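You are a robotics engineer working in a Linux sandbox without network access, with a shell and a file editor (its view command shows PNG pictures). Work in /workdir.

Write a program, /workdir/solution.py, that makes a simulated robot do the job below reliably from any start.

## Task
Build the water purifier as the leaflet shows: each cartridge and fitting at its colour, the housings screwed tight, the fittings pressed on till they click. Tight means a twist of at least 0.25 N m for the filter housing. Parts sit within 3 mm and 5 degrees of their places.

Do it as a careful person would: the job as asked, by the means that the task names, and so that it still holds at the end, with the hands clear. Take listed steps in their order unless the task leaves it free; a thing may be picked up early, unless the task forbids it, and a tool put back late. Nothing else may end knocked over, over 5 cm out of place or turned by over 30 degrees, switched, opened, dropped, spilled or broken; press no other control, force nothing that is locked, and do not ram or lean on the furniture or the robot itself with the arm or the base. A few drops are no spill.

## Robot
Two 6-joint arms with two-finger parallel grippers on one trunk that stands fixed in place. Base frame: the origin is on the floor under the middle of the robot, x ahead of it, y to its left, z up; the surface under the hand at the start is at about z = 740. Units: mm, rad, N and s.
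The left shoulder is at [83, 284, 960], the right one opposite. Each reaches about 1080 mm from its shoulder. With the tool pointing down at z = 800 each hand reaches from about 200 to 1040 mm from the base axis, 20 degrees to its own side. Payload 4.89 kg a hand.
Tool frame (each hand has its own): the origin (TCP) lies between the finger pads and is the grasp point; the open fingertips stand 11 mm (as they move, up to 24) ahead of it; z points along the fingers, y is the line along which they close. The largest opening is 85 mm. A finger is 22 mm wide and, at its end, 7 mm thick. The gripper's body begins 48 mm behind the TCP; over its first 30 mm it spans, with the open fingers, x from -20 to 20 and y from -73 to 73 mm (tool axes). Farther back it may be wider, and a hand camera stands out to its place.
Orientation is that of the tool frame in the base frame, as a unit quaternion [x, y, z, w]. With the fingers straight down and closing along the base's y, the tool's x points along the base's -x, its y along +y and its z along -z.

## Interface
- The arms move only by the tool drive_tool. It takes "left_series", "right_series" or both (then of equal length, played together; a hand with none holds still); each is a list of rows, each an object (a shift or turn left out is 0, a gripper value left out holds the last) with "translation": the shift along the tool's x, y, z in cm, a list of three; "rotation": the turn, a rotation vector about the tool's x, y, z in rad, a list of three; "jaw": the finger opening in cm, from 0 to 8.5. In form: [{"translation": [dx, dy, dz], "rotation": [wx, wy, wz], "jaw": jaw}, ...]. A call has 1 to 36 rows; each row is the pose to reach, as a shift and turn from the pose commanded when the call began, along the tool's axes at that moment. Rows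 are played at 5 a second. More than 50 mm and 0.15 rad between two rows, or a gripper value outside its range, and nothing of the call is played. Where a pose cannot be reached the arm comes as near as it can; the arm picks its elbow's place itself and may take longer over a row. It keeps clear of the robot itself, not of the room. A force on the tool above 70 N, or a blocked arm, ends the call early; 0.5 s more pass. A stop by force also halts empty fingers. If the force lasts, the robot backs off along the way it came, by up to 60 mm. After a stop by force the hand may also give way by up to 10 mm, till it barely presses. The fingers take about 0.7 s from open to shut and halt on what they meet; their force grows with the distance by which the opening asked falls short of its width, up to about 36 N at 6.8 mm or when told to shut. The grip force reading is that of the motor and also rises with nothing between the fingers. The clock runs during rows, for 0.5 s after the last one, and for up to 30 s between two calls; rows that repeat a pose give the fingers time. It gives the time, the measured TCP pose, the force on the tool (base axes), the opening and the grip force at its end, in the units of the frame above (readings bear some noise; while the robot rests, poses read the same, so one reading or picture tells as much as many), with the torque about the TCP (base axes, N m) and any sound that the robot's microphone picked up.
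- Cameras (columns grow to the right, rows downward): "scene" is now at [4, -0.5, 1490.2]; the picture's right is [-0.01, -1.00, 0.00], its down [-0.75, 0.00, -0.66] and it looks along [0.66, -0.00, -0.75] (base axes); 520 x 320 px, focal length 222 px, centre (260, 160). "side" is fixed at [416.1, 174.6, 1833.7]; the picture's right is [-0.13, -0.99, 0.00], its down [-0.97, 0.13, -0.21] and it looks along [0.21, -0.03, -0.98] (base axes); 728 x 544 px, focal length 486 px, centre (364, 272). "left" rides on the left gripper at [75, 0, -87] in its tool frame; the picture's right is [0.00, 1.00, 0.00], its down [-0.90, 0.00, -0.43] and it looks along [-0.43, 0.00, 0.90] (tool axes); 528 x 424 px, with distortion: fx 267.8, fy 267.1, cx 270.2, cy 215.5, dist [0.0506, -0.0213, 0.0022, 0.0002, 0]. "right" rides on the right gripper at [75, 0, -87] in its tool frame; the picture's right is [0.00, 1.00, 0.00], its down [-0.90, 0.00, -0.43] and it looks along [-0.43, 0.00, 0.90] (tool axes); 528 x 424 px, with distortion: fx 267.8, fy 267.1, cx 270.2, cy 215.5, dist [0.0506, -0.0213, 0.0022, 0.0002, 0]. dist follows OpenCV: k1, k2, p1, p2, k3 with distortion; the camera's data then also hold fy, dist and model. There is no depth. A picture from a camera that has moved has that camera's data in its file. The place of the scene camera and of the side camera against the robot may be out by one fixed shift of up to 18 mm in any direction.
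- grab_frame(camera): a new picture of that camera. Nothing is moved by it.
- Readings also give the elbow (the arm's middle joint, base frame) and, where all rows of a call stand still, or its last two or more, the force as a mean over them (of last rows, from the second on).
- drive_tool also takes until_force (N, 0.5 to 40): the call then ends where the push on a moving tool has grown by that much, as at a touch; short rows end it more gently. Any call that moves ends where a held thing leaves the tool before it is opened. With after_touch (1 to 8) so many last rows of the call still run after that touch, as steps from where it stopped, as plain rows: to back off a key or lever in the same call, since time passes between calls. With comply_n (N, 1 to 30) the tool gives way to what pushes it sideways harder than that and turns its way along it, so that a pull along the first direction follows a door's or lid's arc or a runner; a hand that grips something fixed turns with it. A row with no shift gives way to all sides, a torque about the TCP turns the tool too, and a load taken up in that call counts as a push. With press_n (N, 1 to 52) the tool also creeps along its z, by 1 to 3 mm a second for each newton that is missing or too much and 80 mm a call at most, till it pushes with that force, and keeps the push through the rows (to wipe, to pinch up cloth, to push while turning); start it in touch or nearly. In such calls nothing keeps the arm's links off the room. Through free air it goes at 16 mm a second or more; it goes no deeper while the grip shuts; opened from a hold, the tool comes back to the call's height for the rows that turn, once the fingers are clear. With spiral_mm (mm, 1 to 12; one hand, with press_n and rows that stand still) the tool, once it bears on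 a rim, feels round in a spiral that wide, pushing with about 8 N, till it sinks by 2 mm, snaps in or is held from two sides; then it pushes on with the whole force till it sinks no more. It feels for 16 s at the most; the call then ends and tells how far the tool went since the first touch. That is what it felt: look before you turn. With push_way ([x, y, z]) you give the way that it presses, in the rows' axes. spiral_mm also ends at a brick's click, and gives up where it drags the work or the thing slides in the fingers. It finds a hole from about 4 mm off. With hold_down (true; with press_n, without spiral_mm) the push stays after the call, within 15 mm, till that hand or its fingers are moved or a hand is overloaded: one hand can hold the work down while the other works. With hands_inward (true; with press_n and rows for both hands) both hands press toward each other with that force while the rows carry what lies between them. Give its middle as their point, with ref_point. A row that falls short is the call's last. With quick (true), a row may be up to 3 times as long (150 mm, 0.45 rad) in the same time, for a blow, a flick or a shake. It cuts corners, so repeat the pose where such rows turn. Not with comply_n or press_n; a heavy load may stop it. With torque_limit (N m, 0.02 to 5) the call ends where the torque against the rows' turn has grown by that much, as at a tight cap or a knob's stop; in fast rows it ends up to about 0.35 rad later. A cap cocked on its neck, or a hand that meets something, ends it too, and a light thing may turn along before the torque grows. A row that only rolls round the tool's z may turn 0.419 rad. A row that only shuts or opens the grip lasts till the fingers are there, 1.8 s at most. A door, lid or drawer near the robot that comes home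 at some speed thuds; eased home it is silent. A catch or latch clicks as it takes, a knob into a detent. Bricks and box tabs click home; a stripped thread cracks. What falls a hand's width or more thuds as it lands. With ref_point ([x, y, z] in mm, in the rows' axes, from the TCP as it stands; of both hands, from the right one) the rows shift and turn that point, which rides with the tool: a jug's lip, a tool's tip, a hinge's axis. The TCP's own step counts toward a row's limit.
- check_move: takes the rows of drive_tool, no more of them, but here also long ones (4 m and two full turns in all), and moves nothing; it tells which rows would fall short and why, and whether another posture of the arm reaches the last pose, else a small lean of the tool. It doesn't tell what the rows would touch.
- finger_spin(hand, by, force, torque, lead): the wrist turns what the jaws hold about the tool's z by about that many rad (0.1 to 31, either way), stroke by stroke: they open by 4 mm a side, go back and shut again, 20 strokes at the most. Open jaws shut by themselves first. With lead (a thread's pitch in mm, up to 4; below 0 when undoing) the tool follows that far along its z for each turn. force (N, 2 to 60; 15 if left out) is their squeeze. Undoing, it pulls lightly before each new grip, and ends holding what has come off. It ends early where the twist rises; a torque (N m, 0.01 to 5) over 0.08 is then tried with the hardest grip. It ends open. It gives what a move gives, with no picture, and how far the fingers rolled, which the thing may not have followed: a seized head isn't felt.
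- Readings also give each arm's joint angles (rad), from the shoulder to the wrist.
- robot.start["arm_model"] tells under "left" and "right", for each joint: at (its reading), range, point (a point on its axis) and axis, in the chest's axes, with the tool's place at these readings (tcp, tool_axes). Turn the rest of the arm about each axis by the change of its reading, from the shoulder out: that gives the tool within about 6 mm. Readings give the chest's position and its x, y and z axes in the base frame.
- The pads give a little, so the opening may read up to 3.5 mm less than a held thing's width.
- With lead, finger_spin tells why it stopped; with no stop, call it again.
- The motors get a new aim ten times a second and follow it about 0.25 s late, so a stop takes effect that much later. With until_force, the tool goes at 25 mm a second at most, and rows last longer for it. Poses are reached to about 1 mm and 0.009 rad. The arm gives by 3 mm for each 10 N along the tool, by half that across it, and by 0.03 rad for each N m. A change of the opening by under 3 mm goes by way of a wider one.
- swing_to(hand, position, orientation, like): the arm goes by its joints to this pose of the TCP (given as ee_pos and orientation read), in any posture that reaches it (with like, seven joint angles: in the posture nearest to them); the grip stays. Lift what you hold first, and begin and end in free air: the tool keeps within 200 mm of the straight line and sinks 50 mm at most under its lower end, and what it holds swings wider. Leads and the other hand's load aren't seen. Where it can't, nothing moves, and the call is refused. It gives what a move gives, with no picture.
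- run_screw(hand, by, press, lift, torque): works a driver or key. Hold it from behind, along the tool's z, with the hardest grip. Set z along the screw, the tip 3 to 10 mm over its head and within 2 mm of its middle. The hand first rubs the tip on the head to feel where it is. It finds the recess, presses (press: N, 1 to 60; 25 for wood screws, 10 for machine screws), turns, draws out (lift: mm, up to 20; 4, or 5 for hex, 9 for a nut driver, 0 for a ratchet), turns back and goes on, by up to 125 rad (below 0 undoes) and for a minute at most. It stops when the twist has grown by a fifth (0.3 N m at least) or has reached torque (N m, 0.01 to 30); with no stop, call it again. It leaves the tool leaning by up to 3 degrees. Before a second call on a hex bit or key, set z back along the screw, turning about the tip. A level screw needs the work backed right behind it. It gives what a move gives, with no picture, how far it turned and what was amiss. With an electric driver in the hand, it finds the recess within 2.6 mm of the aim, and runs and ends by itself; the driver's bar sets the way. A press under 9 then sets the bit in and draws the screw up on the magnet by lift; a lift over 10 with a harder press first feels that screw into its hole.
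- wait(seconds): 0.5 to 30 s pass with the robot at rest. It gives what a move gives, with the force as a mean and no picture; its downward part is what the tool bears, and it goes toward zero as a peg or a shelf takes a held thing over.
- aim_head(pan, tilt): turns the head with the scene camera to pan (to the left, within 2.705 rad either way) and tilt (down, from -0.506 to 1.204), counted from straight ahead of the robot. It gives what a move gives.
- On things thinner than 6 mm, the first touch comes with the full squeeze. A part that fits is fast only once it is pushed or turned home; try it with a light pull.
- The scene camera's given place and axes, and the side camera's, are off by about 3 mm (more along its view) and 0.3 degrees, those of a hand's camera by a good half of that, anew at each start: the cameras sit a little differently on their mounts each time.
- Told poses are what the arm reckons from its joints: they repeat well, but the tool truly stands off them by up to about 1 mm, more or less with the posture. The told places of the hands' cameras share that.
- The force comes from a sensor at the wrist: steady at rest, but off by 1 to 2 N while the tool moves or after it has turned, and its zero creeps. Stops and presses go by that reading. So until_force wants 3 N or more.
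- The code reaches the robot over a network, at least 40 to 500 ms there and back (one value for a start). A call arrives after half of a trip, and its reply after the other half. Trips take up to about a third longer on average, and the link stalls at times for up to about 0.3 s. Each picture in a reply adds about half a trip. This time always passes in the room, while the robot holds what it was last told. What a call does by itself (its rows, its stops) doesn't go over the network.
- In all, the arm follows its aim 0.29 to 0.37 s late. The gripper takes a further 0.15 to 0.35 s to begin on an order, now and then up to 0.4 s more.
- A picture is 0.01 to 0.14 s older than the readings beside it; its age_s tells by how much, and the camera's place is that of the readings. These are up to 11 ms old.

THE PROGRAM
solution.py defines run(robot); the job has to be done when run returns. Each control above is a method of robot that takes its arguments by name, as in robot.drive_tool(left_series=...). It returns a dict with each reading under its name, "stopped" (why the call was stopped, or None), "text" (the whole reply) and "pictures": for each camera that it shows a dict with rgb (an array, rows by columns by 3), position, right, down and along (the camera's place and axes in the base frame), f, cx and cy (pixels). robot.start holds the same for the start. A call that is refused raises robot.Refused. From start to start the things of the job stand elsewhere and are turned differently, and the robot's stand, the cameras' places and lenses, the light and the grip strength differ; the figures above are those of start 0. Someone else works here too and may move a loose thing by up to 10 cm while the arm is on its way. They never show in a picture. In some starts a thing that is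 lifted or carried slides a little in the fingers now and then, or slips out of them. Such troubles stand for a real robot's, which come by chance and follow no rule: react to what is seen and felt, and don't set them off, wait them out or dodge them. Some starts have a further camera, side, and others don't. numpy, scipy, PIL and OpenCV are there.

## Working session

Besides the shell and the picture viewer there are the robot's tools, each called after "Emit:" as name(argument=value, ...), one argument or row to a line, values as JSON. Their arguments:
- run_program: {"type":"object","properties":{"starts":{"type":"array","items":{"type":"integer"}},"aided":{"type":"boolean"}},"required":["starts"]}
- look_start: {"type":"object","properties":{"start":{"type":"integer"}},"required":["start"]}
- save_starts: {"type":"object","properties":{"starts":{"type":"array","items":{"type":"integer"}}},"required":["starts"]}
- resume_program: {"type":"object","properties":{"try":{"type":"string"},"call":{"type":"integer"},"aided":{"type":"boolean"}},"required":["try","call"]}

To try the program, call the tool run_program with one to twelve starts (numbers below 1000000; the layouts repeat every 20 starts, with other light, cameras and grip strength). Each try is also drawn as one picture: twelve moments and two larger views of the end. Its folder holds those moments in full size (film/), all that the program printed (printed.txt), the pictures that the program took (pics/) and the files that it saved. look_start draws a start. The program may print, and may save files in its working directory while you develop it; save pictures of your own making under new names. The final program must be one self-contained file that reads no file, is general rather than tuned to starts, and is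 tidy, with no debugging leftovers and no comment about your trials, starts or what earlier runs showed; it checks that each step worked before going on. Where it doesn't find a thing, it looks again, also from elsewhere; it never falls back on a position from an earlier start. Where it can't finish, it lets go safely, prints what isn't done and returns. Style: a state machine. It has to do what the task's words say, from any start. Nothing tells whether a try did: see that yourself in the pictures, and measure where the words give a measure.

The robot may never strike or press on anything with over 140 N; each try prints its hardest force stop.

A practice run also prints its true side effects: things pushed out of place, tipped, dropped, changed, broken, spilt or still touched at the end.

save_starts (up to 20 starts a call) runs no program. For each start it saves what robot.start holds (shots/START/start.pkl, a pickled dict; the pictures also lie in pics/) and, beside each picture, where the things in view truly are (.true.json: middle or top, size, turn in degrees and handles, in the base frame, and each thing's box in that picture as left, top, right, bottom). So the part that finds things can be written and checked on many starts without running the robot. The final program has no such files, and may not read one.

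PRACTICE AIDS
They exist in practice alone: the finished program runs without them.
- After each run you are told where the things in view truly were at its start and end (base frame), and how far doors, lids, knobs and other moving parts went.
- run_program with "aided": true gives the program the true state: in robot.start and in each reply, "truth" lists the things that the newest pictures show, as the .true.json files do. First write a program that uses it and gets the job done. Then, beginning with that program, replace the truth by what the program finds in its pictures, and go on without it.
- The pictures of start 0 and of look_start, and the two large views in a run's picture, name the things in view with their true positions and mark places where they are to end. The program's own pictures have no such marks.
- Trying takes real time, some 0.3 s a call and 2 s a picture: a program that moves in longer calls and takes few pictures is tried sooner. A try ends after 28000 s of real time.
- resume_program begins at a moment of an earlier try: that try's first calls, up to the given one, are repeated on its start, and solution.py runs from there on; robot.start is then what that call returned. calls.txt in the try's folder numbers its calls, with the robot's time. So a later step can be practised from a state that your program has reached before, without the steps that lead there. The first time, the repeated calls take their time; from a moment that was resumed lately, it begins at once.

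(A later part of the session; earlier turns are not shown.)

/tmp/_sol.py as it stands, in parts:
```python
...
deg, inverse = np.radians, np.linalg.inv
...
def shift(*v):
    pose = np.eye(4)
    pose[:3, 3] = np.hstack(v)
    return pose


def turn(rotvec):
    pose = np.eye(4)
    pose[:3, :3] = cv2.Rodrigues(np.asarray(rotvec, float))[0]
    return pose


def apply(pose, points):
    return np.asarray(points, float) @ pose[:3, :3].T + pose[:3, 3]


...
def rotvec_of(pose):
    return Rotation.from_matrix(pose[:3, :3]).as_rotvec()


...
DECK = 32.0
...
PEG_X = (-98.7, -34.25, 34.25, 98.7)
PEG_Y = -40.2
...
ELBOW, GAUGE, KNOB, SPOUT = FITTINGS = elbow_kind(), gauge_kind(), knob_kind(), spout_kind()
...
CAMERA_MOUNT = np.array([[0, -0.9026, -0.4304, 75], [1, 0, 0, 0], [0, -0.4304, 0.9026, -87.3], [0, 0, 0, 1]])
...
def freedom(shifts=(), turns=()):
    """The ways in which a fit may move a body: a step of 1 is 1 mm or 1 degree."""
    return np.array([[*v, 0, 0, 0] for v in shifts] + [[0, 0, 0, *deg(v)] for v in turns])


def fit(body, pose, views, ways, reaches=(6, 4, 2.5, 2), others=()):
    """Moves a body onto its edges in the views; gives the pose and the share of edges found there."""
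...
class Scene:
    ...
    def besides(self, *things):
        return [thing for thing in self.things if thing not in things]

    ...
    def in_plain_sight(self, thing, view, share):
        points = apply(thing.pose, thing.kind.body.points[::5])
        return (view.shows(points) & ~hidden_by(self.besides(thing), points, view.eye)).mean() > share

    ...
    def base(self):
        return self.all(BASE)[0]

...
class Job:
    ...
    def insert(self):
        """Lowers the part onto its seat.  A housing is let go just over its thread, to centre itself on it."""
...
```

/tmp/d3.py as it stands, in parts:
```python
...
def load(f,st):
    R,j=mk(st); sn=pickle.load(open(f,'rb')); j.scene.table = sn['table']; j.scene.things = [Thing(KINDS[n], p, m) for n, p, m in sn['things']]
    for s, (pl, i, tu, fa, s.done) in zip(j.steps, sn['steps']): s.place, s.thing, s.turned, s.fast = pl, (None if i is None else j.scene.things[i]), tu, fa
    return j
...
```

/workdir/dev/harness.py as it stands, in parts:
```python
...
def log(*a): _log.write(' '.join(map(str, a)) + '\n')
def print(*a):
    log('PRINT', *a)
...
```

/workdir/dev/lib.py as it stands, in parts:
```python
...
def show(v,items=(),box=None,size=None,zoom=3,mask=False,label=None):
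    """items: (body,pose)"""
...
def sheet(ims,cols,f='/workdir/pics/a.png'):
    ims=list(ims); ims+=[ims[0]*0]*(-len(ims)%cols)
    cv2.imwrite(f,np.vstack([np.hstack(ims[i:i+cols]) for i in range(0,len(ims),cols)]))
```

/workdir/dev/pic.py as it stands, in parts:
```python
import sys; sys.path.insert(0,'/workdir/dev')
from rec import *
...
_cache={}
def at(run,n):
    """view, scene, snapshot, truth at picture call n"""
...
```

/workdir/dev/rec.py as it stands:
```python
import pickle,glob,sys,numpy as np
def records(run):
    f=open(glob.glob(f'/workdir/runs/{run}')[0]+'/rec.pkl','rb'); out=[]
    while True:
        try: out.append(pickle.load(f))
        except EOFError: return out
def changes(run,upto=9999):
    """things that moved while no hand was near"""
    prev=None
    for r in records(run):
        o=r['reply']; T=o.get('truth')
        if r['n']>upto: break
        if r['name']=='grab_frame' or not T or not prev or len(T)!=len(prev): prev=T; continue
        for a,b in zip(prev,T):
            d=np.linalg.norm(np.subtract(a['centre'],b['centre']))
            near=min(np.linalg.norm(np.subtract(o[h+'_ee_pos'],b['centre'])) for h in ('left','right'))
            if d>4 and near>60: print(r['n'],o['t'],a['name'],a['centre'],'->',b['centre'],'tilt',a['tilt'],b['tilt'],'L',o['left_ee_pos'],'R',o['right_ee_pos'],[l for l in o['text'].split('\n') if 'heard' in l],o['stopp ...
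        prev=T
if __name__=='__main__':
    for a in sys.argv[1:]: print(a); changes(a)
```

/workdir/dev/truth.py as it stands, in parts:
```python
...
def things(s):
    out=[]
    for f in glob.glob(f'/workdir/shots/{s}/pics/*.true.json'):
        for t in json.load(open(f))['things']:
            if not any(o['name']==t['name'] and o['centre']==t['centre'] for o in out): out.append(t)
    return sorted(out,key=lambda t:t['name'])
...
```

View /workdir/pics/a.png

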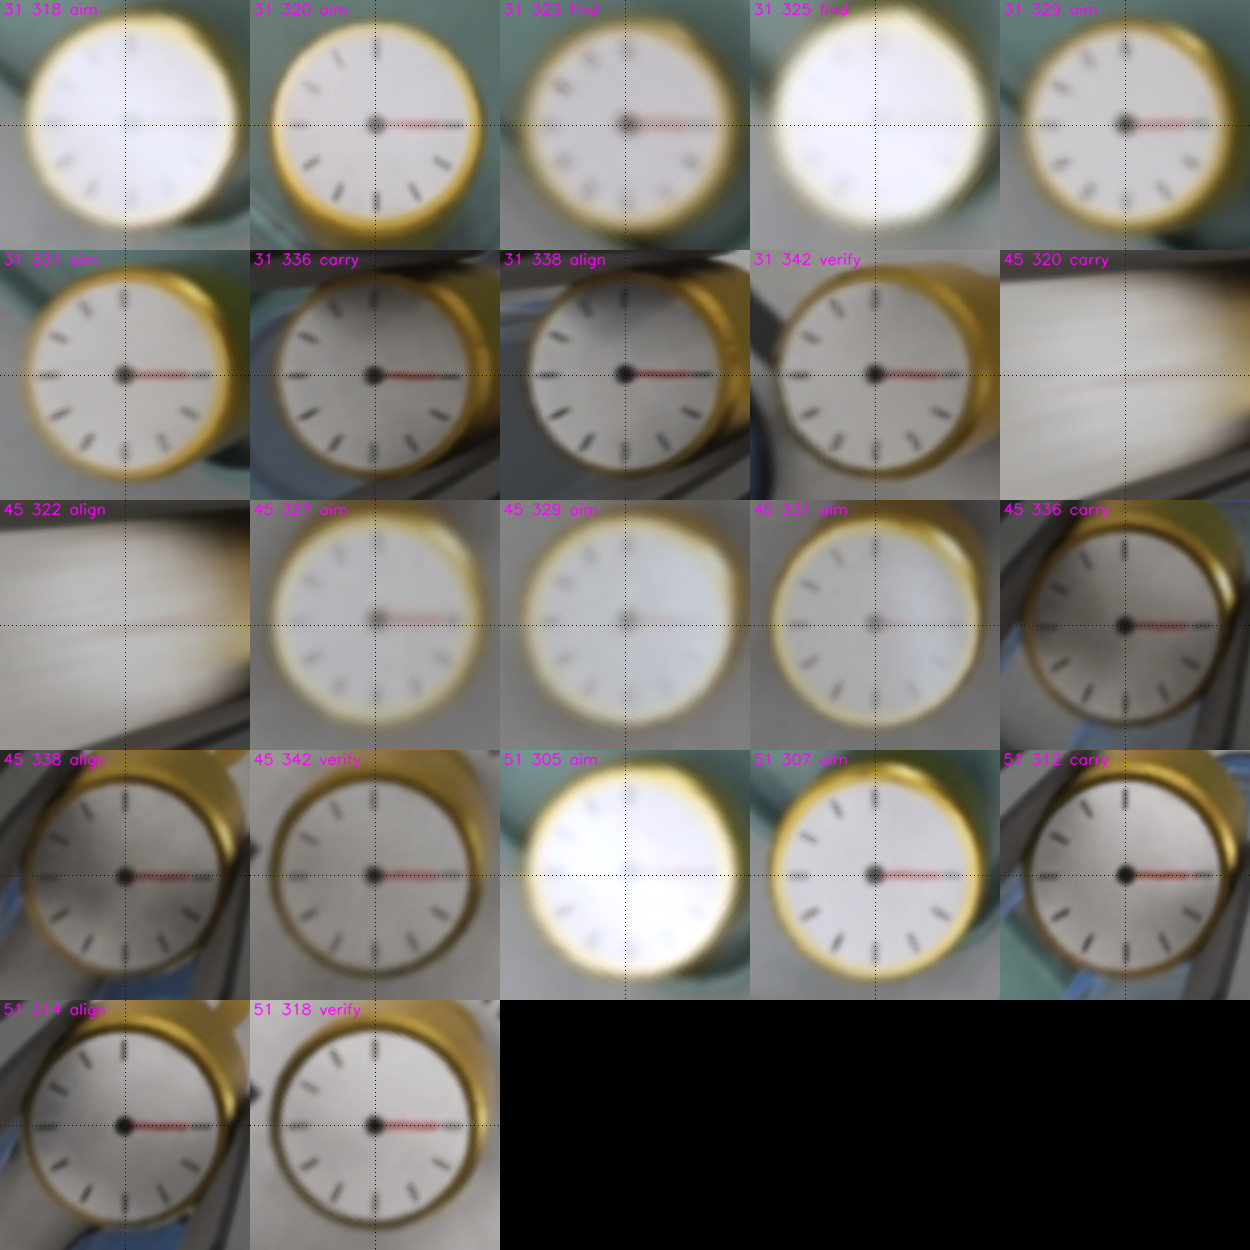

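```bash
cd /workdir && cat > dev/seg.sh <<'E'
#!/bin/bash
# seg.sh RUN FROM TO : log between calls
awk -v a=$2 -v b=$3 '/^[A-Z_]+ \[/{n=$NF} n>=a && n<=b' /workdir/runs/$1/log.txt | grep -v "fit ? \| pic " | sed "s|{'until_force': \([0-9]*\)}|uf\1|; s|{'press_n': 10, 'spiral_mm': 4}|SPIRAL|; s/ | base.*//" | cut -c1-170
E
chmod +x dev/seg.sh; dev/seg.sh 019_start52 36 70; echo; dev/seg.sh 019_start44 97 106; echo;  dev/seg.sh 019_start52 275 284; echo; dev/seg.sh 019_start50 205 214
```

```text
CARRY [sealing ring] call 38
  39 t82 r 13  p[756.8   8.  868.6] r-0.37 F[-1.5  1.3  1.5] Tz0.0 w15.3 g2 STOP the held thing left the tool 
PRINT carry: stopped in row 10 (right hand): the held thing left the tool; the commanded pose is now the measured one
RECOVER [sealing ring] call 39
    => ERR[ 22.8 -22.   79.6] tilt 0/0
CARRY [sealing ring] call 39
  40 t84 r 6  p[625.6 149.8 818. ] r-0.43 F[ 0.3 -0.6 -0.7] Tz0.0 w0.0 g21  
    => ERR[  8.6 -90.2  48. ] tilt 0/0
ALIGN [sealing ring] call 41
  42 t85 r 2  p[626.1 150.8 795.8] r-0.42 F[-0.2 -0.1 -0.4] Tz0.0 w0.0 g22  
      fit sealing ring v2 w1 d[-0.4 -0.6  0. ] r[ 0. -0.  0.] q0.05
      fit sealing ring v2 w1 d[-0.6 -1.   0. ] r[ 0. -0.  0.] q0.05
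      fit sealing ring v2 w3 d[-1.5 -2.6  4.7] r[-1.5  0.9 -0. ] q0.06
    => ERR[  9.1 -89.2  25.8] tilt 0/0
SET_DOWN [sealing ring] call 43
  44 t89 r 14 uf6 p[625.1 150.9 768.4] r-0.43 F[0.1 0.4 0.7] Tz0.0 w0.0 g19 STOP touch 
  45 t91 r 1 jaw71  p[625.3 150.7 768.3] r-0.43 F[ 0.5 -0.3 -0.7] Tz-0.01 w71.1 g0  
  46 t92 r 3  p[625.1 150.5 795.6] r-0.43 F[ 0.4 -0.5 -1. ] Tz-0.01 w71.1 g0  
    => ERR[  8.1 -89.1  -1.6] tilt 0/0
CHOOSE [sealing ring] call 46
    => ERR[  8.1 -89.1  -1.6] tilt 0/0
INSPECT [sealing ring] call 46
  47 t95 r 9  p[ 817.3   -8.6 1019.9] r0.34 F[-0.8 -1.7  0.5] Tz0.01 w71.1 g0  
  49 t96 r 4  p[ 792.9 -137.3 1019.9] r0.20 F[-0.7 -1.8  0. ] Tz0.02 w71.1 g0  
      fit sealing ring v2 w2 d[0.3 0.4 0. ] r[0. 0. 0.] q0.92
      fit sealing ring v2 w2 d[ 0. -0.  0.] r[0. 0. 0.] q0.92
    => ERR[  8.1 -89.1  -1.6] tilt 0/0
CHOOSE [sealing ring] call 50
    plan left sealing ring at [625.1 150.9 752.4] cost 4.6 w59 lean 0/0 mount [822.6 -65.  772. ] cpu 0.4
AIM [sealing ring] call 50
  51 t101 r 14  p[ 380.4 -500.  1250.3] r-0.67 F[-0.2 -2.   0.1] Tz0.03 w71.1 g0  
  52 t104 l 11  p[656.3 183.3 918.3] r-0.61 F[ 0.3  1.5 -3.7] Tz-0.09 w71.1 g0  
      fit sealing ring v1 w2 d[1.1 0.5 0. ] r[ 0.  0. -0.] q0.12
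      fit sealing ring v1 w2 d[-2.6 -2.1  0. ] r[ 0.  0. -0.] q0.12
      fit sealing ring v1 w2 d[ 0.1 -0.1  0. ] r[ 0.  0. -0.] q0.11
    => ERR[  8.1 -89.1  -1.6] tilt 0/0
FIND [sealing ring] call 53
  54 t107 l 7  p[ 669.7  221.1 1020.4] r0.10 F[ 0.4  0.1 -2.1] Tz-0.06 w71.1 g0  
  56 t109 l 5  p[ 625.2   80.7 1021. ] r0.34 F[ 0.7  1.  -1.9] Tz-0.06 w71.1 g0  
      fit sealing ring v2 w2 d[-1.2  1.2  0. ] r[ 0.  0. -0.] q0.13
      fit sealing ring v2 w2 d[-5.2 -3.3  0. ] r[ 0.  0. -0.] q0.14
      fit sealing ring v2 w5 d[ -3.1  -1.2 -14.2] r[34.4  1.   0. ] q0.29
      fit sealing ring v1 w3 d[-0.3 -0.1  0. ] r[-0.  -0.   0.5] q0.24
    => ERR[  8.1 -89.1  -1.6] tilt 0/0
SEARCH [sealing ring] call 57
  58 t113 l 11  p[ 379.3  330.4 1249.2] r-0.15 F[ 0.4  0.3 -2. ] Tz-0.08 w71.1 g0  
  59 t116 r 12  p[ 696.1 -191.4 1114.2] r0.15 F[ 0.  -2.3  0.7] Tz0.02 w71.1 g0  
  62 t119 r 8  p[ 425.  -180.2 1115.6] r0.27 F[-1.1 -2.3  0.5] Tz0.01 w71.1 g0  
  65 t121 r 8  p[ 424.9 -479.9 1114.7] r-0.54 F[-1.  -2.1  0.7] Tz0.03 w71.1 g0  
  68 t124 r 8  p[ 715.7 -480.6 1114.4] r-0.29 F[-0.6 -2.5  0. ] Tz0.01 w71.1 g0  
      fit pressure gauge v1 w2 d[ 0.2 -0.5  0. ] r[0. 0. 0.] q0.82
      fit pressure gauge v1 w2 d[-0.4  0.3  0. ] r[0. 0. 0.] q0.82
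      fit pressure gauge v1 w2 d[0.1 0.4 0. ] r[0. 0. 0.] q0.83
      fit pressure gauge v1 w2 d[ 0.6 -0.6  0. ] r[0. 0. 0.] q0.73
      fit pressure gauge v1 w2 d[1.8 0.1 0. ] r[0. 0. 0.] q0.79
      fit pressure gauge v1 w2 d[-0.3  0.2  0. ] r[0. 0. 0.] q0.89
  71 t141 l 8  p[ 380.3  329.6 1249.6] r-0.14 F[ 0.3  0.5 -1.9] Tz-0.05 w71.1 g0  
  72 t144 r 12  p[ 815.   -10.2 1020.6] r0.34 F[-0.8 -2.3  0.4] Tz0.01 w71.1 g0  
  74 t146 r 4  p[ 792.4 -138.2 1020.6] r0.20 F[-0.4 -2.1  0.2] Tz0.02 w71.1 g0  
      fit sealing ring v2 w2 d[ 3.5 -1.5  0. ] r[0. 0. 0.] q0.15
      fit sealing ring v2 w2 d[0.1 0.1 0. ] r[0. 0. 0.] q0.15
      fit sealing ring v2 w5 d[-1.6  0.   9.5] r[-19.2  -2.4   0. ] q0.28

GRASP [membrane cartridge] call 97
  98 t183 r 22 uf6 p[ 794.7 -264.8  823.8] r-0.76 F[ 0.2 -0.1  0. ] Tz0.01 w51.1 g0  
  99 t185 r 1 jaw0  p[ 794.6 -264.8  823.9] r-0.76 F[0.  0.1 0.5] Tz0.02 w40.0 g42  
  100 t186 r 4  p[ 794.7 -264.8  858.6] r-0.76 F[ 0.1  0.1 -1.1] Tz-0.02 w39.6 g42  
    => ERR[-0.4  0.1  9.1] tilt 0/0
CARRY [membrane cartridge] call 100
  101 t190 r 14  p[629.1  64.7 979.2] r-0.70 F[0.6 0.5 0.7] Tz0.03 w38.9 g38  
    => ERR[-0.8 -0.1  9.7] tilt 0/0
ALIGN [membrane cartridge] call 102
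  103 t192 r 3  p[629.9  64.6 895. ] r-0.70 F[0.1 0.6 1.5] Tz0.01 w38.9 g38  
      fit membrane cartridge v2 w1 d[-0.8 -2.2 -0. ] r[-0. -0. -0.] q0.35
      fit membrane cartridge v2 w1 d[-0. -0. -0.] r[-0. -0. -0.] q0.35
      fit membrane cartridge v2 w3 d[ 0.8  2.2 -8.6] r[ 0.1 -0.   0. ] q0.95
    => ERR[-0.  -0.3  0.9] tilt 0/0
INSERT [membrane cartridge] call 104
  105 t196 r 11 uf6 p[629.8  64.5 877. ] r-0.70 F[ 0.1 -0.1  1.3] Tz0.0 w38.9 g38 STOP touch 
  106 t197 r 1 jaw51  p[629.9  64.5 877. ] r-0.70 F[-0.4 -0.2  0.2] Tz0.01 w50.8 g0  
  107 t199 r 5  p[630.1  64.9 928.6] r-0.70 F[ 0.  -0.4 -0.5] Tz0.01 w50.8 g0  
    => ERR[-0.2  0.3  0.9] tilt 0/0

GRASP [filter housing] call 275
  276 t525 l 23 uf6 p[701.4 255.4 850. ] r0.05 F[-0.2 -0.1  0.3] Tz0.0 w70.4 g0  
  277 t527 l 1 jaw0  p[701.3 255.5 850.2] r0.05 F[-0.4  0.1  0.3] Tz0.0 w57.1 g28  
  278 t529 l 4  p[701.  255.4 885.5] r0.05 F[-0.1 -0.3 -1.5] Tz-0.01 w57.1 g27  
    => ERR[-0.2 -0.6 -0.4] tilt 0/0
CARRY [filter housing] call 278
  279 t533 l 16  p[ 821.6  -63.1 1023.9] r-0.01 F[ 0.2  0.  -2. ] Tz-0.03 w56.8 g28  
    => ERR[-1.2  0.3  4. ] tilt 0/1
ALIGN [filter housing] call 280
  281 t535 l 2  p[ 821.9  -62.7 1002. ] r-0.01 F[ 0.4  0.1 -2.4] Tz-0.03 w56.8 g27  
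      fit filter housing v2 w1 d[ 0.8 -0.4  0.1] r[-0. -0.  0.] q0.31
      fit filter housing v2 w1 d[-2.8  1.3 -0.5] r[-0. -0.  0.] q0.19
      fit filter housing v2 w3 d[ 0.6 -0.2 -4. ] r[-0.4 -0.9 -0. ] q0.57
    => ERR[0.1 0.6 0.3] tilt 1/1
INSERT [filter housing] call 282
  283 t543 l 32 uf6 p[821.6 -63.4 897.3] r-0.02 F[ 0.2  0.3 -0.6] Tz0.02 w56.8 g27  
  284 t544 l 1 jaw70  p[821.6 -63.4 897.3] r-0.02 F[-0.2  0.   0.3] Tz0.01 w70.4 g0  
  285 t546 l 5  p[814.5 -59.1 951.3] r-0.02 F[ 0.1  0.  -0.3] Tz-0.01 w70.4 g0  
    => ERR[-0.1 -1.2  3.6] tilt 0/0

GRASP [filter housing] call 205
  206 t412 l 22 uf6 p[743.9 213.5 850.7] r-0.16 F[ 0.  -0.1  0.3] Tz0.01 w70.3 g0  
  207 t414 l 1 jaw0  p[743.9 213.7 850.8] r-0.16 F[-0.3  0.3  0.6] Tz0.01 w58.1 g32  
  208 t415 l 4  p[743.7 213.5 885.9] r-0.16 F[-0.6 -0.2 -1.3] Tz-0.02 w58.1 g31  
    => ERR[-2.5  0.5 -0.1] tilt 0/0
CARRY [filter housing] call 208
  209 t420 l 13  p[ 639.4 -172.7 1021.9] r-0.12 F[1.1 0.  0.5] Tz-0.02 w57.7 g30  
    => ERR[-1.5  0.6  0.9] tilt 0/1
ALIGN [filter housing] call 210
  211 t423 l 2  p[ 637.3 -171.8 1003.1] r-0.12 F[ 1.5 -0.2  0.5] Tz0.01 w57.7 g30  
      fit filter housing v2 w1 d[ 0.7 -0.7  0. ] r[ 0. -0.  0.] q0.33
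      fit filter housing v2 w1 d[ 0. -0.  0.] r[ 0. -0.  0.] q0.33
      fit filter housing v2 w3 d[-0.   0.  -2.4] r[-0.5 -0.5  0. ] q0.49
    => ERR[-0.9  0.3 -1.3] tilt 1/1
INSERT [filter housing] call 212
  213 t431 l 32 uf6 p[ 636.6 -171.9  895.3] r-0.12 F[ 0.2  0.2 -0.5] Tz0.01 w57.7 g30  
  214 t432 l 1 jaw70  p[ 636.6 -171.9  895.4] r-0.12 F[0.1 0.5 0.6] Tz0.01 w70.7 g0  
  215 t434 l 5  p[ 636.8 -172.   945.6] r-0.12 F[-0.2  0.  -0.4] Tz-0.02 w70.7 g0  
    => ERR[-1.3 -0.   2.9] tilt 0/0
```

```bash
cd /workdir && dev/seg.sh 019_start57 330 384 | grep -v "=> *$" ; echo; dev/seg.sh 019_start56 319 340 | grep -v "=> *$"; grep -A3 "CHOOSE \[spout" runs/019_start56/log.txt | grep plan
```

```text
CHOOSE [spout] call 330
    plan right spout at [ 574.4 -490.4  809.5] cost 0.2 w7.9 lean 0/0 mount [ 580.7 -254.6  772. ] cpu 0.1
AIM [spout] call 330
  331 t703 r 1 jaw20  p[ 600.1 -122.8  849.2] r0.17 F[ 0.5 -0.1 -0.7] Tz-0.02 w20.5 g0  
  332 t706 r 12  p[ 596.7 -446.9  962.1] r-0.26 F[-0.1  0.  -0.6] Tz-0.01 w20.5 g0  
      fit spout v1 w3 d[ 0.7 -0.6  0. ] r[0.  0.  0.2] q0.42
      fit spout v1 w3 d[-2.4 -0.9  0. ] r[0.  0.  4.8] q0.55
      fit spout v1 w3 d[0.1 0.  0. ] r[0.  0.  0.3] q0.56
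  334 t708 r 3  p[ 593.  -490.3  921.3] r-0.42 F[0.2 0.5 0. ] Tz-0.01 w20.5 g0  
      fit spout v2 w3 d[-0.4 -0.1  0. ] r[ 0.   0.  -1.8] q0.57
      fit spout v2 w3 d[-0. -0.  0.] r[ 0.  0. -0.] q0.58
      fit spout v2 w6 d[0.1 0.3 0.2] r[ 0.3 -3.  -0.1] q0.67
      fit spout v1 w3 d[-0. -0.  0.] r[ 0.   0.  -0.2] q0.67
GRASP [spout] call 335
  336 t715 r 28 uf6 p[ 593.2 -492.9  854.6] r-0.39 F[ 0.1 -0.1  0.3] Tz0.01 w20.5 g0  
  337 t716 r 1 jaw0  p[ 593.1 -491.9  854.5] r-0.39 F[ 0.   1.5 -0.1] Tz0.03 w7.9 g28  
  338 t718 r 4  p[ 593.1 -492.1  889.4] r-0.39 F[-0.4 -0.3 -0.8] Tz-0.01 w7.9 g29  
CARRY [spout] call 338
  339 t720 r 7  p[ 572.9 -253.8 1020.5] r0.21 F[ 0.5 -0.1 -0.5] Tz0.01 w7.9 g28  
ALIGN [spout] call 340
  341 t723 r 4  p[ 574.4 -254.   908.7] r0.21 F[-0.3  0.  -1.1] Tz0.02 w7.9 g28  
      fit spout v2 w1 d[ 3.3 -0.5  0. ] r[ 0. -0.  0.] q0.36
      fit spout v2 w1 d[ 1.5 -0.2  0. ] r[ 0. -0.  0.] q0.37
      fit spout v2 w3 d[-7.  1. 14.] r[-0.5 -3.5 -0. ] q0.44
INSERT [spout] call 342
  343 t728 r 15 uf6 p[ 569.9 -253.   883.1] r0.21 F[-0.6 -0.2  1.5] Tz0.01 w7.9 g28 STOP touch 
PRESS [spout] call 343
  344 t730 r 5 uf14 p[ 570.  -252.9  882.9] r0.21 F[0.2 0.6 2. ] Tz-0.02 w7.9 g29 STOP touch 
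  345 t732 r 5 uf4 p[ 569.7 -253.1  889.9] r0.21 F[-0.1  0.5 -1.3] Tz0.0 w7.9 g29  
PRINT press: the spout did not click
RECOVER [spout] call 345
  346 t734 r 9 uf15 p[ 569.7 -253.1  908.8] r0.21 F[ 0.   0.6 -0.1] Tz0.0 w7.9 g28  
CARRY [spout] call 346
  347 t736 r 4  p[ 569.4 -253.8 1020.5] r0.21 F[-0.5  0.2  0. ] Tz0.0 w7.9 g29  
ALIGN [spout] call 348
  349 t739 r 4  p[ 571.2 -254.2  908.9] r0.21 F[0.4 0.5 1. ] Tz0.02 w7.9 g29  
      fit spout v2 w1 d[ 0.3 -0.1  0. ] r[ 0. -0. -0.] q0.36
      fit spout v2 w1 d[-0.  0. -0.] r[ 0. -0. -0.] q0.36
      fit spout v2 w3 d[-6.6  1.  12.5] r[-0.6 -4.2 -0. ] q0.45
INSERT [spout] call 350
  351 t744 r 14 uf6 p[ 569.6 -252.6  883. ] r0.22 F[-1.3 -0.3  1.2] Tz0.0 w7.9 g29 STOP touch 
PRESS [spout] call 351
  352 t745 r 5 uf14 p[ 571.2 -252.9  882.8] r0.22 F[ 3.3  0.9 -0.1] Tz0.0 w7.9 g29 STOP touch 
  353 t747 r 5 uf4 p[ 570.8 -253.1  890. ] r0.22 F[ 2.3 -0.1 -1.3] Tz0.0 w7.9 g29  
PRINT press: the spout did not click
RECOVER [spout] call 353
  354 t750 r 9 uf15 p[ 570.  -253.4  908.9] r0.22 F[ 0.2  0.1 -0.4] Tz0.0 w7.9 g29  
CARRY [spout] call 354
  355 t753 r 11  p[ 589.2 -492.1  904.6] r-0.40 F[0.3 0.  0.5] Tz-0.01 w7.9 g29  
ALIGN [spout] call 356
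  357 t754 r 2  p[ 588.3 -491.3  879.5] r-0.40 F[ 0.8 -0.1  0. ] Tz0.01 w7.9 g29  
      fit spout v2 w1 d[-2.3 -0.   0. ] r[0. 0. 0.] q0.37
      fit spout v2 w1 d[-0.3 -0.   0. ] r[0. 0. 0.] q0.37
      fit spout v2 w3 d[-4.7 -0.  10.8] r[ 0.  -0.7  0. ] q0.49
SET_DOWN [spout] call 358
  359 t757 r 14 uf6 p[ 591.7 -491.9  864.4] r-0.40 F[ 0.7 -0.6  1.1] Tz-0.01 w7.9 g28 STOP touch 
  360 t764 r 6 SPIRAL p[ 595.1 -492.1  853.9] r-0.40 F[ 0.5 -1.1  1.5] Tz-0.01 w7.9 g29 STOP sank the right: [3.4, -0.2, -10.1]
  361 t766 r 1 jaw20  p[ 595.1 -492.1  853.9] r-0.40 F[0.  0.1 0.3] Tz-0.01 w19.4 g0  
  362 t768 r 6  p[ 594.4 -492.8  921. ] r-0.40 F[-0.4  0.1 -0.4] Tz-0.01 w20.2 g0  
CHOOSE [spout] call 362
INSPECT [spout] call 362
  363 t771 r 11  p[ 679.2  -93.7 1019.2] r0.29 F[ 0.   0.  -0.2] Tz-0.02 w20.2 g0  
  365 t773 r 5  p[ 634.4 -233.3 1019.8] r0.09 F[-0.5 -0.1 -0.3] Tz-0.02 w20.2 g0  
CHOOSE [spout] call 366
    plan right spout at [ 576.9 -491.6  808.7] cost 4.4 w7.9 lean 1/0 mount [ 580.  -254.7  772. ] cpu 0.0
AIM [spout] call 366
  367 t781 r 21  p[ 600.5 -512.6  965.2] r2.43 F[-2.8 -1.5 -4.3] Tz0.16 w20.2 g0  
  368 t782 r 3  p[ 596.  -537.7  960.9] r2.67 F[-2.4 -1.9 -3.3] Tz0.16 w20.2 g0  
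      fit spout v1 w3 d[-1.3 -1.8  0. ] r[ 0.  -0.   3.5] q0.42
      fit spout v1 w3 d[-0.2 -2.9  0. ] r[ 0.  -0.   1.6] q0.44
      fit spout v1 w3 d[ 0.1 -0.   0. ] r[ 0.  -0.   0.1] q0.41
  370 t784 r 3  p[ 594.1 -493.6  920.6] r2.68 F[-2.3 -2.  -3.6] Tz0.17 w20.2 g0  
      fit spout v2 w3 d[0.5 0.4 0. ] r[-0.  -0.  -1.9] q0.59
      fit spout v2 w3 d[-0.2 -0.6  0. ] r[-0.   0.   1.2] q0.61
      fit spout v2 w6 d[-2.3  0.3  0.6] r[ 1.2 -3.5 -1.4] q0.84
      fit spout v1 w3 d[-0.1 -0.   0. ] r[ 0. -0.  0.] q0.89
GRASP [spout] call 371
  372 t791 r 30 uf6 p[ 590.6 -494.3  856.4] r2.71 F[-0.8  0.2  0.6] Tz-0.01 w19.4 g0  
  373 t793 r 1 jaw0  p[ 590.6 -494.4  856.3] r2.71 F[-0.7 -0.2  0.3] Tz0.0 w7.9 g29  
  374 t794 r 4  p[ 590.5 -494.1  891.6] r2.71 F[ 0.   0.3 -0.6] Tz-0.02 w7.9 g29  
CARRY [spout] call 374
  375 t799 r 21  p[ 582.6 -379.6  953. ] r0.02 F[1.6 1.9 2.5] Tz-0.18 w7.9 g28  
  376 t804 r 21  p[ 572.8 -264.  1015.5] r-2.67 F[4.9 3.4 5.9] Tz-0.36 w7.9 g28  
  377 t806 r 3  p[ 573.4 -254.1 1020.7] r-2.93 F[4.9 3.5 6.3] Tz-0.37 w7.9 g29  
ALIGN [spout] call 378
  379 t809 r 4  p[ 573.3 -253.1  908. ] r-2.93 F[5.1 3.3 7.3] Tz-0.36 w7.9 g29  
      fit spout v2 w1 d[ 0.5 -0.1 -0. ] r[ 0. -0.  0.] q0.77
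      fit spout v2 w1 d[ 0. -0. -0.] r[ 0. -0.  0.] q0.76
      fit spout v2 w3 d[-2.3  0.3 -4.5] r[-0.2 -1.1  0. ] q0.78
INSERT [spout] call 380
  381 t814 r 14 uf6 p[ 574.5 -252.8  884.7] r-2.92 F[0.2 0.4 0.3] Tz0.0 w7.9 g29 STOP touch heard: snap
PRESS [spout] call 381
  382 t815 r 1 jaw20  p[ 574.5 -252.8  884.8] r-2.92 F[ 0.2 -0.4 -0.6] Tz0.0 w20.2 g0  
  383 t817 r 6  p[ 574.2 -252.8  952.1] r-2.92 F[ 0.  -0.3 -0.7] Tz-0.02 w20.2 g0  
VERIFY [spout] call 383
      fit spout v1 w3 d[-0.   0.7  0. ] r[ 0.   0.  -0.6] q0.81
      fit spout v1 w3 d[ 3.8 -0.5  0. ] r[ 0.   0.  -0.4] q0.79
      fit spout v1 w6 d[ 0.7 -0.1  6. ] r[-0.6 -4.3 -0.2] q0.67
PRINT done: spout
CHOOSE [inlet elbow] call 384
    plan left inlet elbow at [ 475.4 -247.   756.4] cost 2.9 w32.4 lean 10/10 mount [610.2 -58.8 772. ] cpu 0.1
AIM [inlet elbow] call 384
  385 t824 r 23  p[ 387.1 -489.5 1237.1] r-0.76 F[-2.5 -1.5 -3.8] Tz0.15 w20.2 g0  
  386 t825 r 2  p[ 380.3 -500.3 1250.2] r-0.67 F[-2.7 -1.7 -4.9] Tz0.17 w20.2 g0  
  387 t827 l 1 jaw44  p[ 379.   329.2 1250.1] r-0.13 F[-0.2  0.5  0. ] Tz0.0 w44.3 g0  
  388 t831 l 15  p[ 496.4 -205.6  919.5] r0.08 F[ 0.3 -0.7  0.1] Tz0.12 w44.3 g0  
      fit inlet elbow v1 w3 d[-0.   0.1  0. ] r[0.  0.  0.4] q0.80
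      fit inlet elbow v1 w3 d[-0.  0.  0.] r[0.  0.  0.1] q0.81
      fit inlet elbow v1 w3 d[-0. -0.  0.] r[0.  0.  0.1] q0.80
  390 t833 l 4  p[ 468.2 -240.5  818.4] r0.15 F[-0.4 -0.5  0.7] Tz0.12 w44.3 g0  
      fit inlet elbow v2 w3 d[ 0.2 -0.1  0. ] r[0.  0.  0.6] q0.83
      fit inlet elbow v2 w3 d[ 0. -0.  0.] r[ 0.  0. -0.] q0.83
      fit inlet elbow v2 w6 d[0.  0.  0.1] r[-2.  -1.1 -1.4] q0.84
      fit inlet elbow v1 w3 d[ 0.2 -0.1  0. ] r[0.  0.  0.5] q0.87
    => ERR[-0.4 -0.   0.4] tilt 0/0 yaw -129.6/-131.0

GRASP [spout] call 321
  322 t690 r 28 uf6 p[ 534.6 -328.5  854.4] r-0.13 F[-0.2  0.   0.5] Tz0.01 w20.0 g0  
  323 t692 r 1 jaw0  p[ 534.6 -328.4  854.4] r-0.13 F[-0.5  0.6  0. ] Tz0.03 w8.0 g42  
  324 t694 r 4  p[ 534.4 -328.5  890.2] r-0.13 F[ 0.1  0.1 -0.9] Tz-0.01 w8.0 g42  
CARRY [spout] call 324
  325 t697 r 11  p[ 585.2  -84.8 1020.1] r-0.90 F[2.  1.  0.1] Tz-0.05 w8.0 g42  
ALIGN [spout] call 326
  327 t700 r 4  p[585.6 -85.7 909.3] r-0.91 F[2.2 1.7 1. ] Tz-0.05 w8.0 g41  
      fit spout v2 w1 d[ 0.3  0.8 -0. ] r[ 0. -0. -0.] q0.62
      fit spout v2 w1 d[ 0.  0. -0.] r[ 0. -0. -0.] q0.62
      fit spout v2 w3 d[ 0.3  1.  -3.6] r[ 2.7 -0.9 -0. ] q0.65
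INSERT [spout] call 328
  329 t704 r 14 uf6 p[585.8 -86.4 897.5] r-0.91 F[0.  0.4 1.3] Tz0.01 w8.0 g42 STOP touch 
  330 t716 r 6 SPIRAL p[583.3 -89.2 885.7] r-0.92 F[-0.2  0.4  2.4] Tz0.01 w8.0 g42 STOP sank the right: [-2.9, -2.9, -11.7]
PRESS [spout] call 330
  331 t718 r 6 uf14 p[583.5 -89.  885.5] r-0.92 F[-0.1  0.3  1. ] Tz0.0 w8.0 g42 STOP touch 
  332 t720 r 5 uf4 p[583.2 -89.  893.1] r-0.92 F[-0.1  0.  -0.9] Tz-0.01 w8.0 g42  
PRINT press: the spout did not click
RECOVER [spout] call 332
  333 t722 r 8 uf15 p[583.1 -89.1 908.4] r-0.92 F[ 0.5  0.4 -0.4] Tz-0.02 w8.0 g42  
CARRY [spout] call 333
  334 t724 r 4  p[ 583.8  -86.2 1020.6] r-0.90 F[-0.1  0.6 -0.6] Tz-0.02 w8.0 g42  
ALIGN [spout] call 335
  336 t728 r 4  p[585.1 -87.1 908.3] r-0.91 F[-0.5  0.   0.4] Tz0.02 w8.0 g42  
      fit spout v2 w1 d[0.6 2.  0. ] r[-0.  0.  0.] q0.55
      fit spout v2 w1 d[0.9 2.6 0. ] r[-0.  0.  0.] q0.58
      fit spout v2 w3 d[ 0.7  2.  -3.9] r[-1.5  0.5 -0. ] q0.61
INSERT [spout] call 337
  338 t733 r 14 uf6 p[584.1 -85.3 885.4] r-0.90 F[ 1.1  7.5 -0.4] Tz-0.07 w8.0 g42 STOP touch heard: snap
PRESS [spout] call 338
  339 t735 r 1 jaw20  p[584.5 -85.3 885.3] r-0.90 F[-0.4 -0.3 -0.2] Tz0.0 w19.6 g0  
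  340 t737 r 6  p[585.1 -88.1 953. ] r-0.91 F[ 0.1  0.  -0.9] Tz-0.01 w19.6 g0  
VERIFY [spout] call 340
      fit spout v1 w3 d[-1.7  0.1  0. ] r[ 0.   0.  -1.2] q0.56
      fit spout v1 w3 d[-0.2 -0.6  0. ] r[ 0.   0.  -0.1] q0.57
      fit spout v1 w6 d[1.  1.8 2. ] r[-4.3  1.1  0.2] q0.67
PRINT done: spout
    plan right spout at [ 516.5 -329.8  809.5] cost 0.5 w7.9 lean 0/0 mount [586.8 -77.6 772. ] cpu 0.1
```

```bash
cd /workdir && cat > /tmp/s1.py <<'E'
import sys; sys.path.insert(0,'/workdir/dev')
from pic import *
import pic
D={}
for run in sorted(os.path.basename(p) for p in glob.glob('/workdir/runs/01[789]_*')):
    L=[]
    for r in records(run):
        if 'picture' not in r: continue
        sn=r['snap']; sp=[(i,t) for i,t in enumerate(sn['things']) if t[0]=='spout']
        if not sp: continue
        i,(nm,P,m)=sp[0]; T=sn['tools'][r['args']['camera']][0]
        eye=(T@CAMERA_MOUNT)[:3,3]
        if np.linalg.norm(eye-apply(P,60*Z))>330: continue
        v,S,sn,T=at(run,r['n']); t=S.things[i]
        if sn['target']!=i and not S.in_plain_sight(t,v,0.8): continue
        v.hue=v.saturation=v.light=None; v.rgb=v.rgb.astype(np.float16)
        L.append((r['n'],sn['state'],sn['target']==i,m,v,P,S.base.pose,[(x.kind.name,x.pose) for x in S.besides(t)]))
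    D[run[-2:]+run[2]]=L; print(run,[(l[0],l[1][:2]+'*'*l[2]+'M'*l[3]) for l in L].__repr__().replace("'",'').replace(', ',' '))
    pic._cache.clear()
pickle.dump(D,open('/tmp/spouts.pkl','wb'))
E
OMP_NUM_THREADS=1 python /tmp/s1.py | cut -c1-220
```

```text
017_start22 [(64 ai) (311 ai*) (313 ai*) (318 ca*) (320 al*) (324 ve*)]
017_start27 [(64 ai) (66 ai)]
017_start34 [(98 ai) (100 ai)]
017_start39 [(373 ai*) (375 ai*) (380 ca*) (382 al*) (388 ca*) (390 al*) (394 ve*) (396 inM) (398 inM)]
018_start21 [(65 ai) (95 ai) (327 ai*) (329 ai*) (334 ca*) (336 al*) (340 ve*)]
018_start26 [(316 ai*) (318 ai*) (323 ca*) (325 al*) (330 ve*)]
018_start27 [(63 ai) (65 ai) (493 ai*) (495 ai*) (501 ca*) (503 al*) (507 ve*)]
018_start28 [(78 ai) (80 ai) (335 ai*) (337 ai*) (342 ca*) (344 al*) (349 ve*)]
018_start31 [(345 ai*) (347 ai*) (352 ca*) (354 al*) (359 ve*)]
018_start33 [(318 ai*) (320 ai*) (325 ca*) (327 al*) (332 ve*)]
018_start34 [(97 ai) (99 ai) (361 ai*) (363 ai*) (368 ca*) (370 al*) (375 ve*)]
018_start38 [(343 ai*) (345 ai*) (350 ca*) (352 al*) (357 ve*)]
019_start43 [(94 ai) (96 ai) (326 ai*) (328 ai*) (333 ca*) (335 al*) (340 ve*)]
019_start44 [(65 ai)]
019_start45 [(67 ai) (82 ai) (84 ai) (345 ai*) (347 ai*) (352 ca*) (354 al*) (360 ve*)]
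019_start47 [(63 ai) (325 ai) (341 ai*) (343 ai*) (349 ca*) (351 al*) (355 ve*)]
019_start49 [(98 ai) (315 ai*) (317 ai*) (322 ca*) (324 al*) (328 ve*)]
019_start50 [(304 ai) (320 ai*) (322 ai*) (327 ca*) (329 al*) (334 ve*)]
019_start51 [(322 ai*) (324 ai*) (329 ca*) (331 al*) (336 ve*)]
019_start52 [(111 ai) (394 ai*) (396 ai*) (401 ca*) (403 al*) (408 ve*)]
019_start55 [(317 ai*) (319 ai*) (324 ca*) (326 al*) (331 ve*)]
019_start56 [(92 ai) (285 ai) (319 ai*) (321 ai*) (326 ca*) (328 al*) (335 ca*) (337 al*) (341 ve*) (343 inM)]
019_start57 [(64 ai) (317 ai) (333 ai*) (335 ai*) (340 ca*) (342 al*) (348 ca*) (350 al*) (356 ca*) (358 al*) (369 ai*) (371 ai*) (378 ca*) (380 al*) (384 ve*) (389 aiM)]
019_start60 [(64 ai) (79 ai) (94 ai) (319 ai*) (321 ai*) (326 ca*) (328 al*) (333 ve*)]
```

```bash
cd /workdir && cat > /tmp/s2.py <<'E'
import sys; sys.path.insert(0,'/workdir/dev')
from lib import *
D=pickle.load(open('/tmp/spouts.pkl','rb')); ims=[]
for k,ns in (('579',(333,335,342,371,380,384)),('569',(319,321,328,337,341,343))):
  for n,st,tg,m,v,P,B,oth in D[k]:
    if n not in ns: continue
    v.rgb=v.rgb.astype(np.float32)
    ims.append(show(v,[(SPOUT.body,P)],size=400,label=f'{k} {n} {st}'))
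sheet(ims,4)
E
OMP_NUM_THREADS=1 python /tmp/s2.py
```

```text
(no output)
```

View /workdir/pics/a.png

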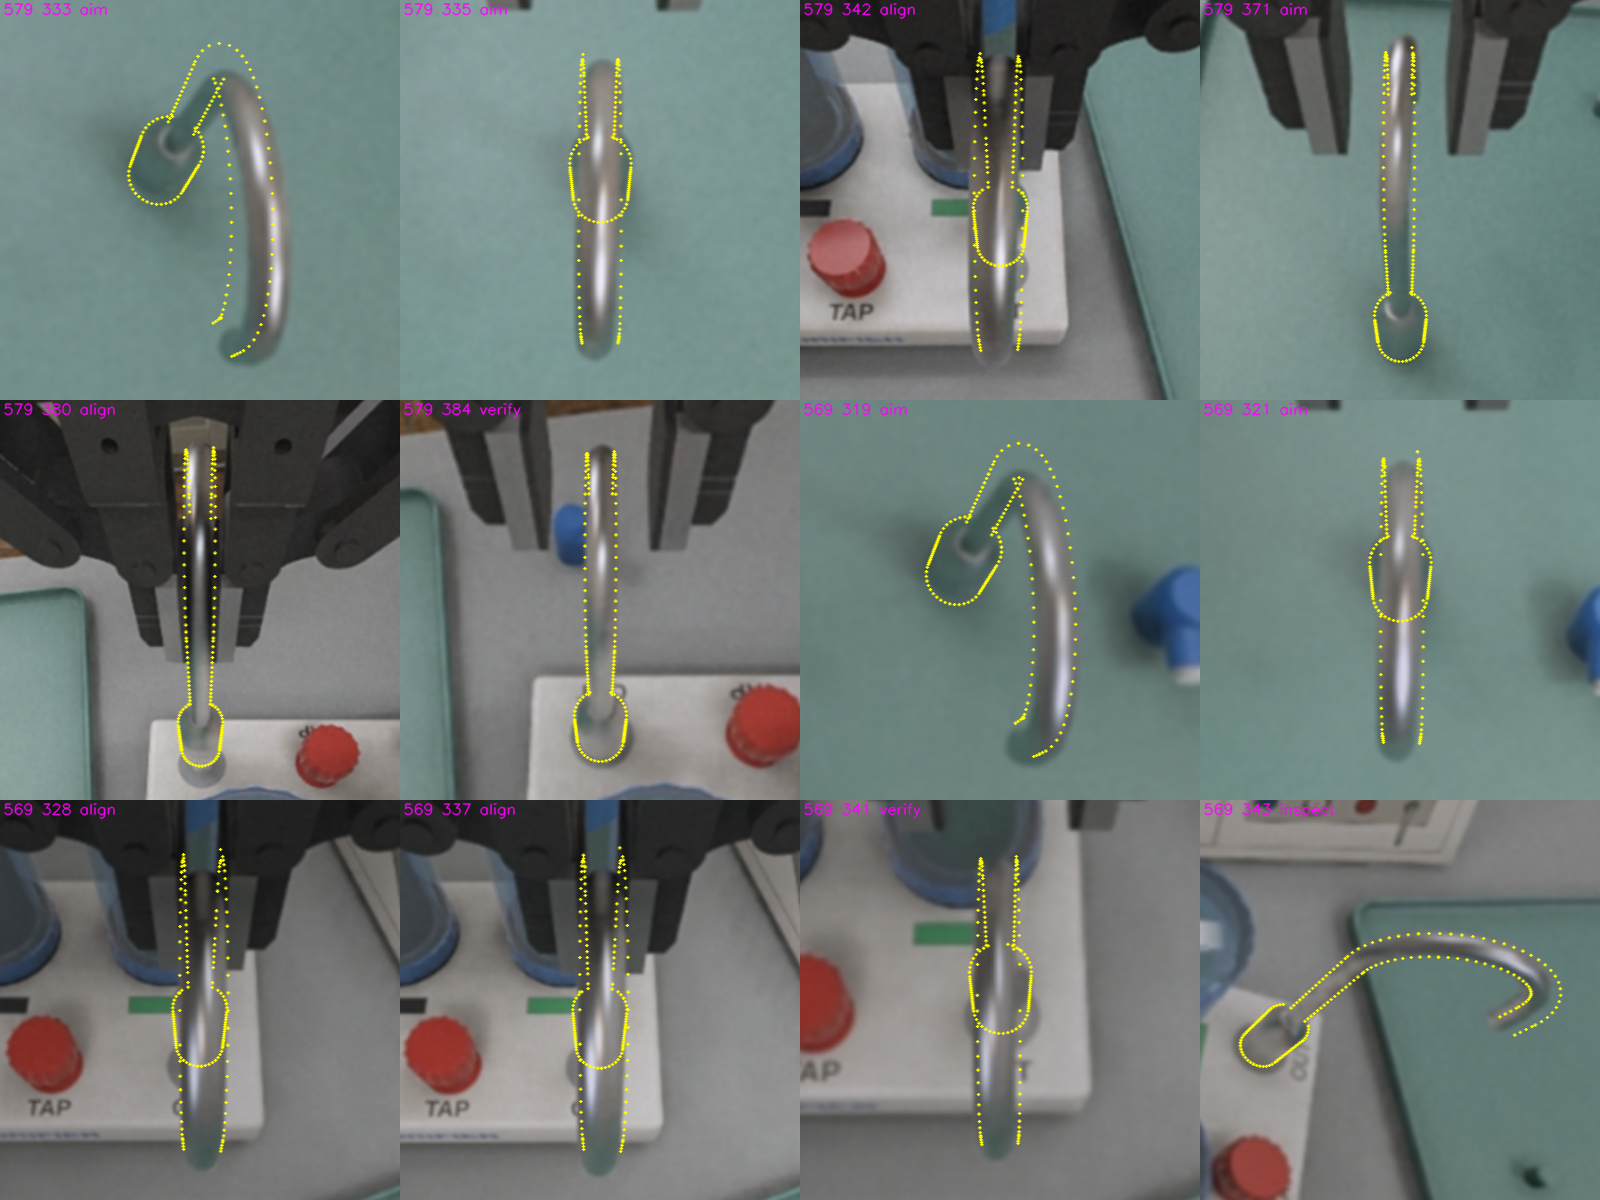

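```bash
cd /workdir && cat > /tmp/s3.py <<'E'
import sys; sys.path.insert(0,'/workdir/dev')
from lib import *
np.set_printoptions(precision=1)
D=pickle.load(open('/tmp/spouts.pkl','rb')); ims=[]
def lean(P): 
    u=P[2,:3]; return np.degrees([u[1],-u[0]])
for k,L in D.items():
    for l in L: l[4].rgb=l[4].rgb.astype(np.float32)
    first=min([l[0] for l in L if l[1]=='carry' and l[2]],default=0)
    A=[l for l in L if l[0]<first]
    if not A: continue
    V=[l[4] for l in A]; P0=A[-1][5]
    res=[fit(SPOUT.body,shift(apply(P0,70*Z))@turn(deg(a)*P0[:3,0])@shift(-apply(P0,70*Z))@P0,V,freedom([X,Y],P0[:3,:3].T),(9,6,4,2.5,2,2)) for a in (0,3,6,9)]
    P,q=max(res,key=lambda r:r[1])
    s=f'{k} v{len(V)} holder lean {lean(P)} z {P[2,3]:.1f} q{q:.2f}'
    M=[l for l in L if l[3] or l[1]=='verify' and l[2]]
    if M:
        V=[l[4] for l in M]; P0=M[-1][6]@shift(PEG_X[3],PEG_Y,DECK)
        res=[fit(SPOUT.body,P0@turn(deg(a)*X),V,freedom([X,Y],P0[:3,:3].T),(6,4,2.5,2,2)) for a in (-3,0,3,6)]
        P,q=max(res,key=lambda r:r[1]); R=inverse(P0)@P
        s+=f' | mounted v{len(V)} {R[:3,3]} {np.degrees(rotvec_of(R))} q{q:.2f}'
    print(s)
E
OMP_NUM_THREADS=1 python /tmp/s3.py
```

```text
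227 v3 holder lean [ 3.8 -0.1] z 744.5 q0.64 | mounted v1 [ 0.3 -4.3 -1.2] [-6.3 -0.2 -2. ] q0.61
397 v2 holder lean [1.7 0.4] z 743.4 q0.70 | mounted v3 [ 0.1  0.3 -0.2] [-0.4 -0.1 -1.1] q0.64
218 v4 holder lean [3.7 0.4] z 744.5 q0.64 | mounted v1 [ 2.3 -2.4  0.4] [-2.1 -1.5 -0.6] q0.66
268 v2 holder lean [1.4 0.2] z 744.7 q0.63 | mounted v1 [ 2.7 -1.3 -2.9] [-3.1 -1.6 -0.9] q0.64
278 v4 holder lean [5.  1.2] z 746.7 q0.59 | mounted v1 [-1.3  0.3  0.6] [7.  0.  0.3] q0.81
288 v4 holder lean [3.3 0.3] z 741.5 q0.65 | mounted v1 [ 1.8  1.  -0.2] [-0.4 -1.2 -3. ] q0.61
318 v2 holder lean [3.7 0.7] z 743.1 q0.74 | mounted v1 [ 0.3 -3.9 -2.1] [-5.  -0.4 -0.9] q0.68
338 v2 holder lean [1.5 0.2] z 744.7 q0.59 | mounted v1 [-1.6 -0.8 -0.5] [-1.1  0.5 -1.2] q0.73
348 v4 holder lean [ 4.5 -0.2] z 744.9 q0.67 | mounted v1 [ 2.3 -4.3 -4.1] [-6.3 -1.1 -1.5] q0.65
388 v2 holder lean [2.2 0.2] z 742.3 q0.65 | mounted v1 [ 3.3 -1.5 -1.4] [-3.1 -1.7 -0.8] q0.51
439 v4 holder lean [ 4.  -0.1] z 744.7 q0.64 | mounted v1 [ 0.4 -6.9 -2.8] [-6.9 -0.2 -0.7] q0.63
459 v5 holder lean [3.9 0.4] z 744.6 q0.62 | mounted v1 [ 3.1 -0.4  1.1] [ 4.9 -0.9 -2.7] q0.64
479 v4 holder lean [4.3 1. ] z 744.8 q0.63 | mounted v1 [-1.5  4.6  1.9] [6.3 0.4 1. ] q0.70
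499 v3 holder lean [4.3 0.4] z 744.8 q0.70 | mounted v1 [-0.6 -5.8 -0.8] [-4.9  0.  -0.7] q0.60
509 v3 holder lean [ 3.8 -0. ] z 746.0 q0.76 | mounted v1 [-2.2 -5.4 -0.3] [-3.8  0.2 -0.3] q0.71
519 v2 holder lean [1.4 0. ] z 743.3 q0.69 | mounted v1 [ 2.5 -2.9 -0.2] [-3.6 -1.3 -1. ] q0.64
529 v3 holder lean [3.8 0.2] z 746.0 q0.68 | mounted v1 [ 1.8 -3.7 -1.3] [-3.  -1.1 -1.1] q0.68
559 v2 holder lean [2.5 0.3] z 743.8 q0.68 | mounted v1 [ 3.3 -4.5 -2. ] [-4.7 -1.5 -0.6] q0.61
569 v4 holder lean [4.6 0.3] z 745.0 q0.64 | mounted v2 [ 0.6 -2.8 -1.1] [-2.4 -1.1 -0.3] q0.65
579 v4 holder lean [3.3 0.1] z 745.7 q0.71 | mounted v2 [-0.3 -0.2  1.4] [ 0.1  0.1 -1.3] q0.72
609 v5 holder lean [4.  0.5] z 744.6 q0.60 | mounted v1 [ 1.8 -4.  -2.9] [-3.1 -0.9 -2.4] q0.65
```

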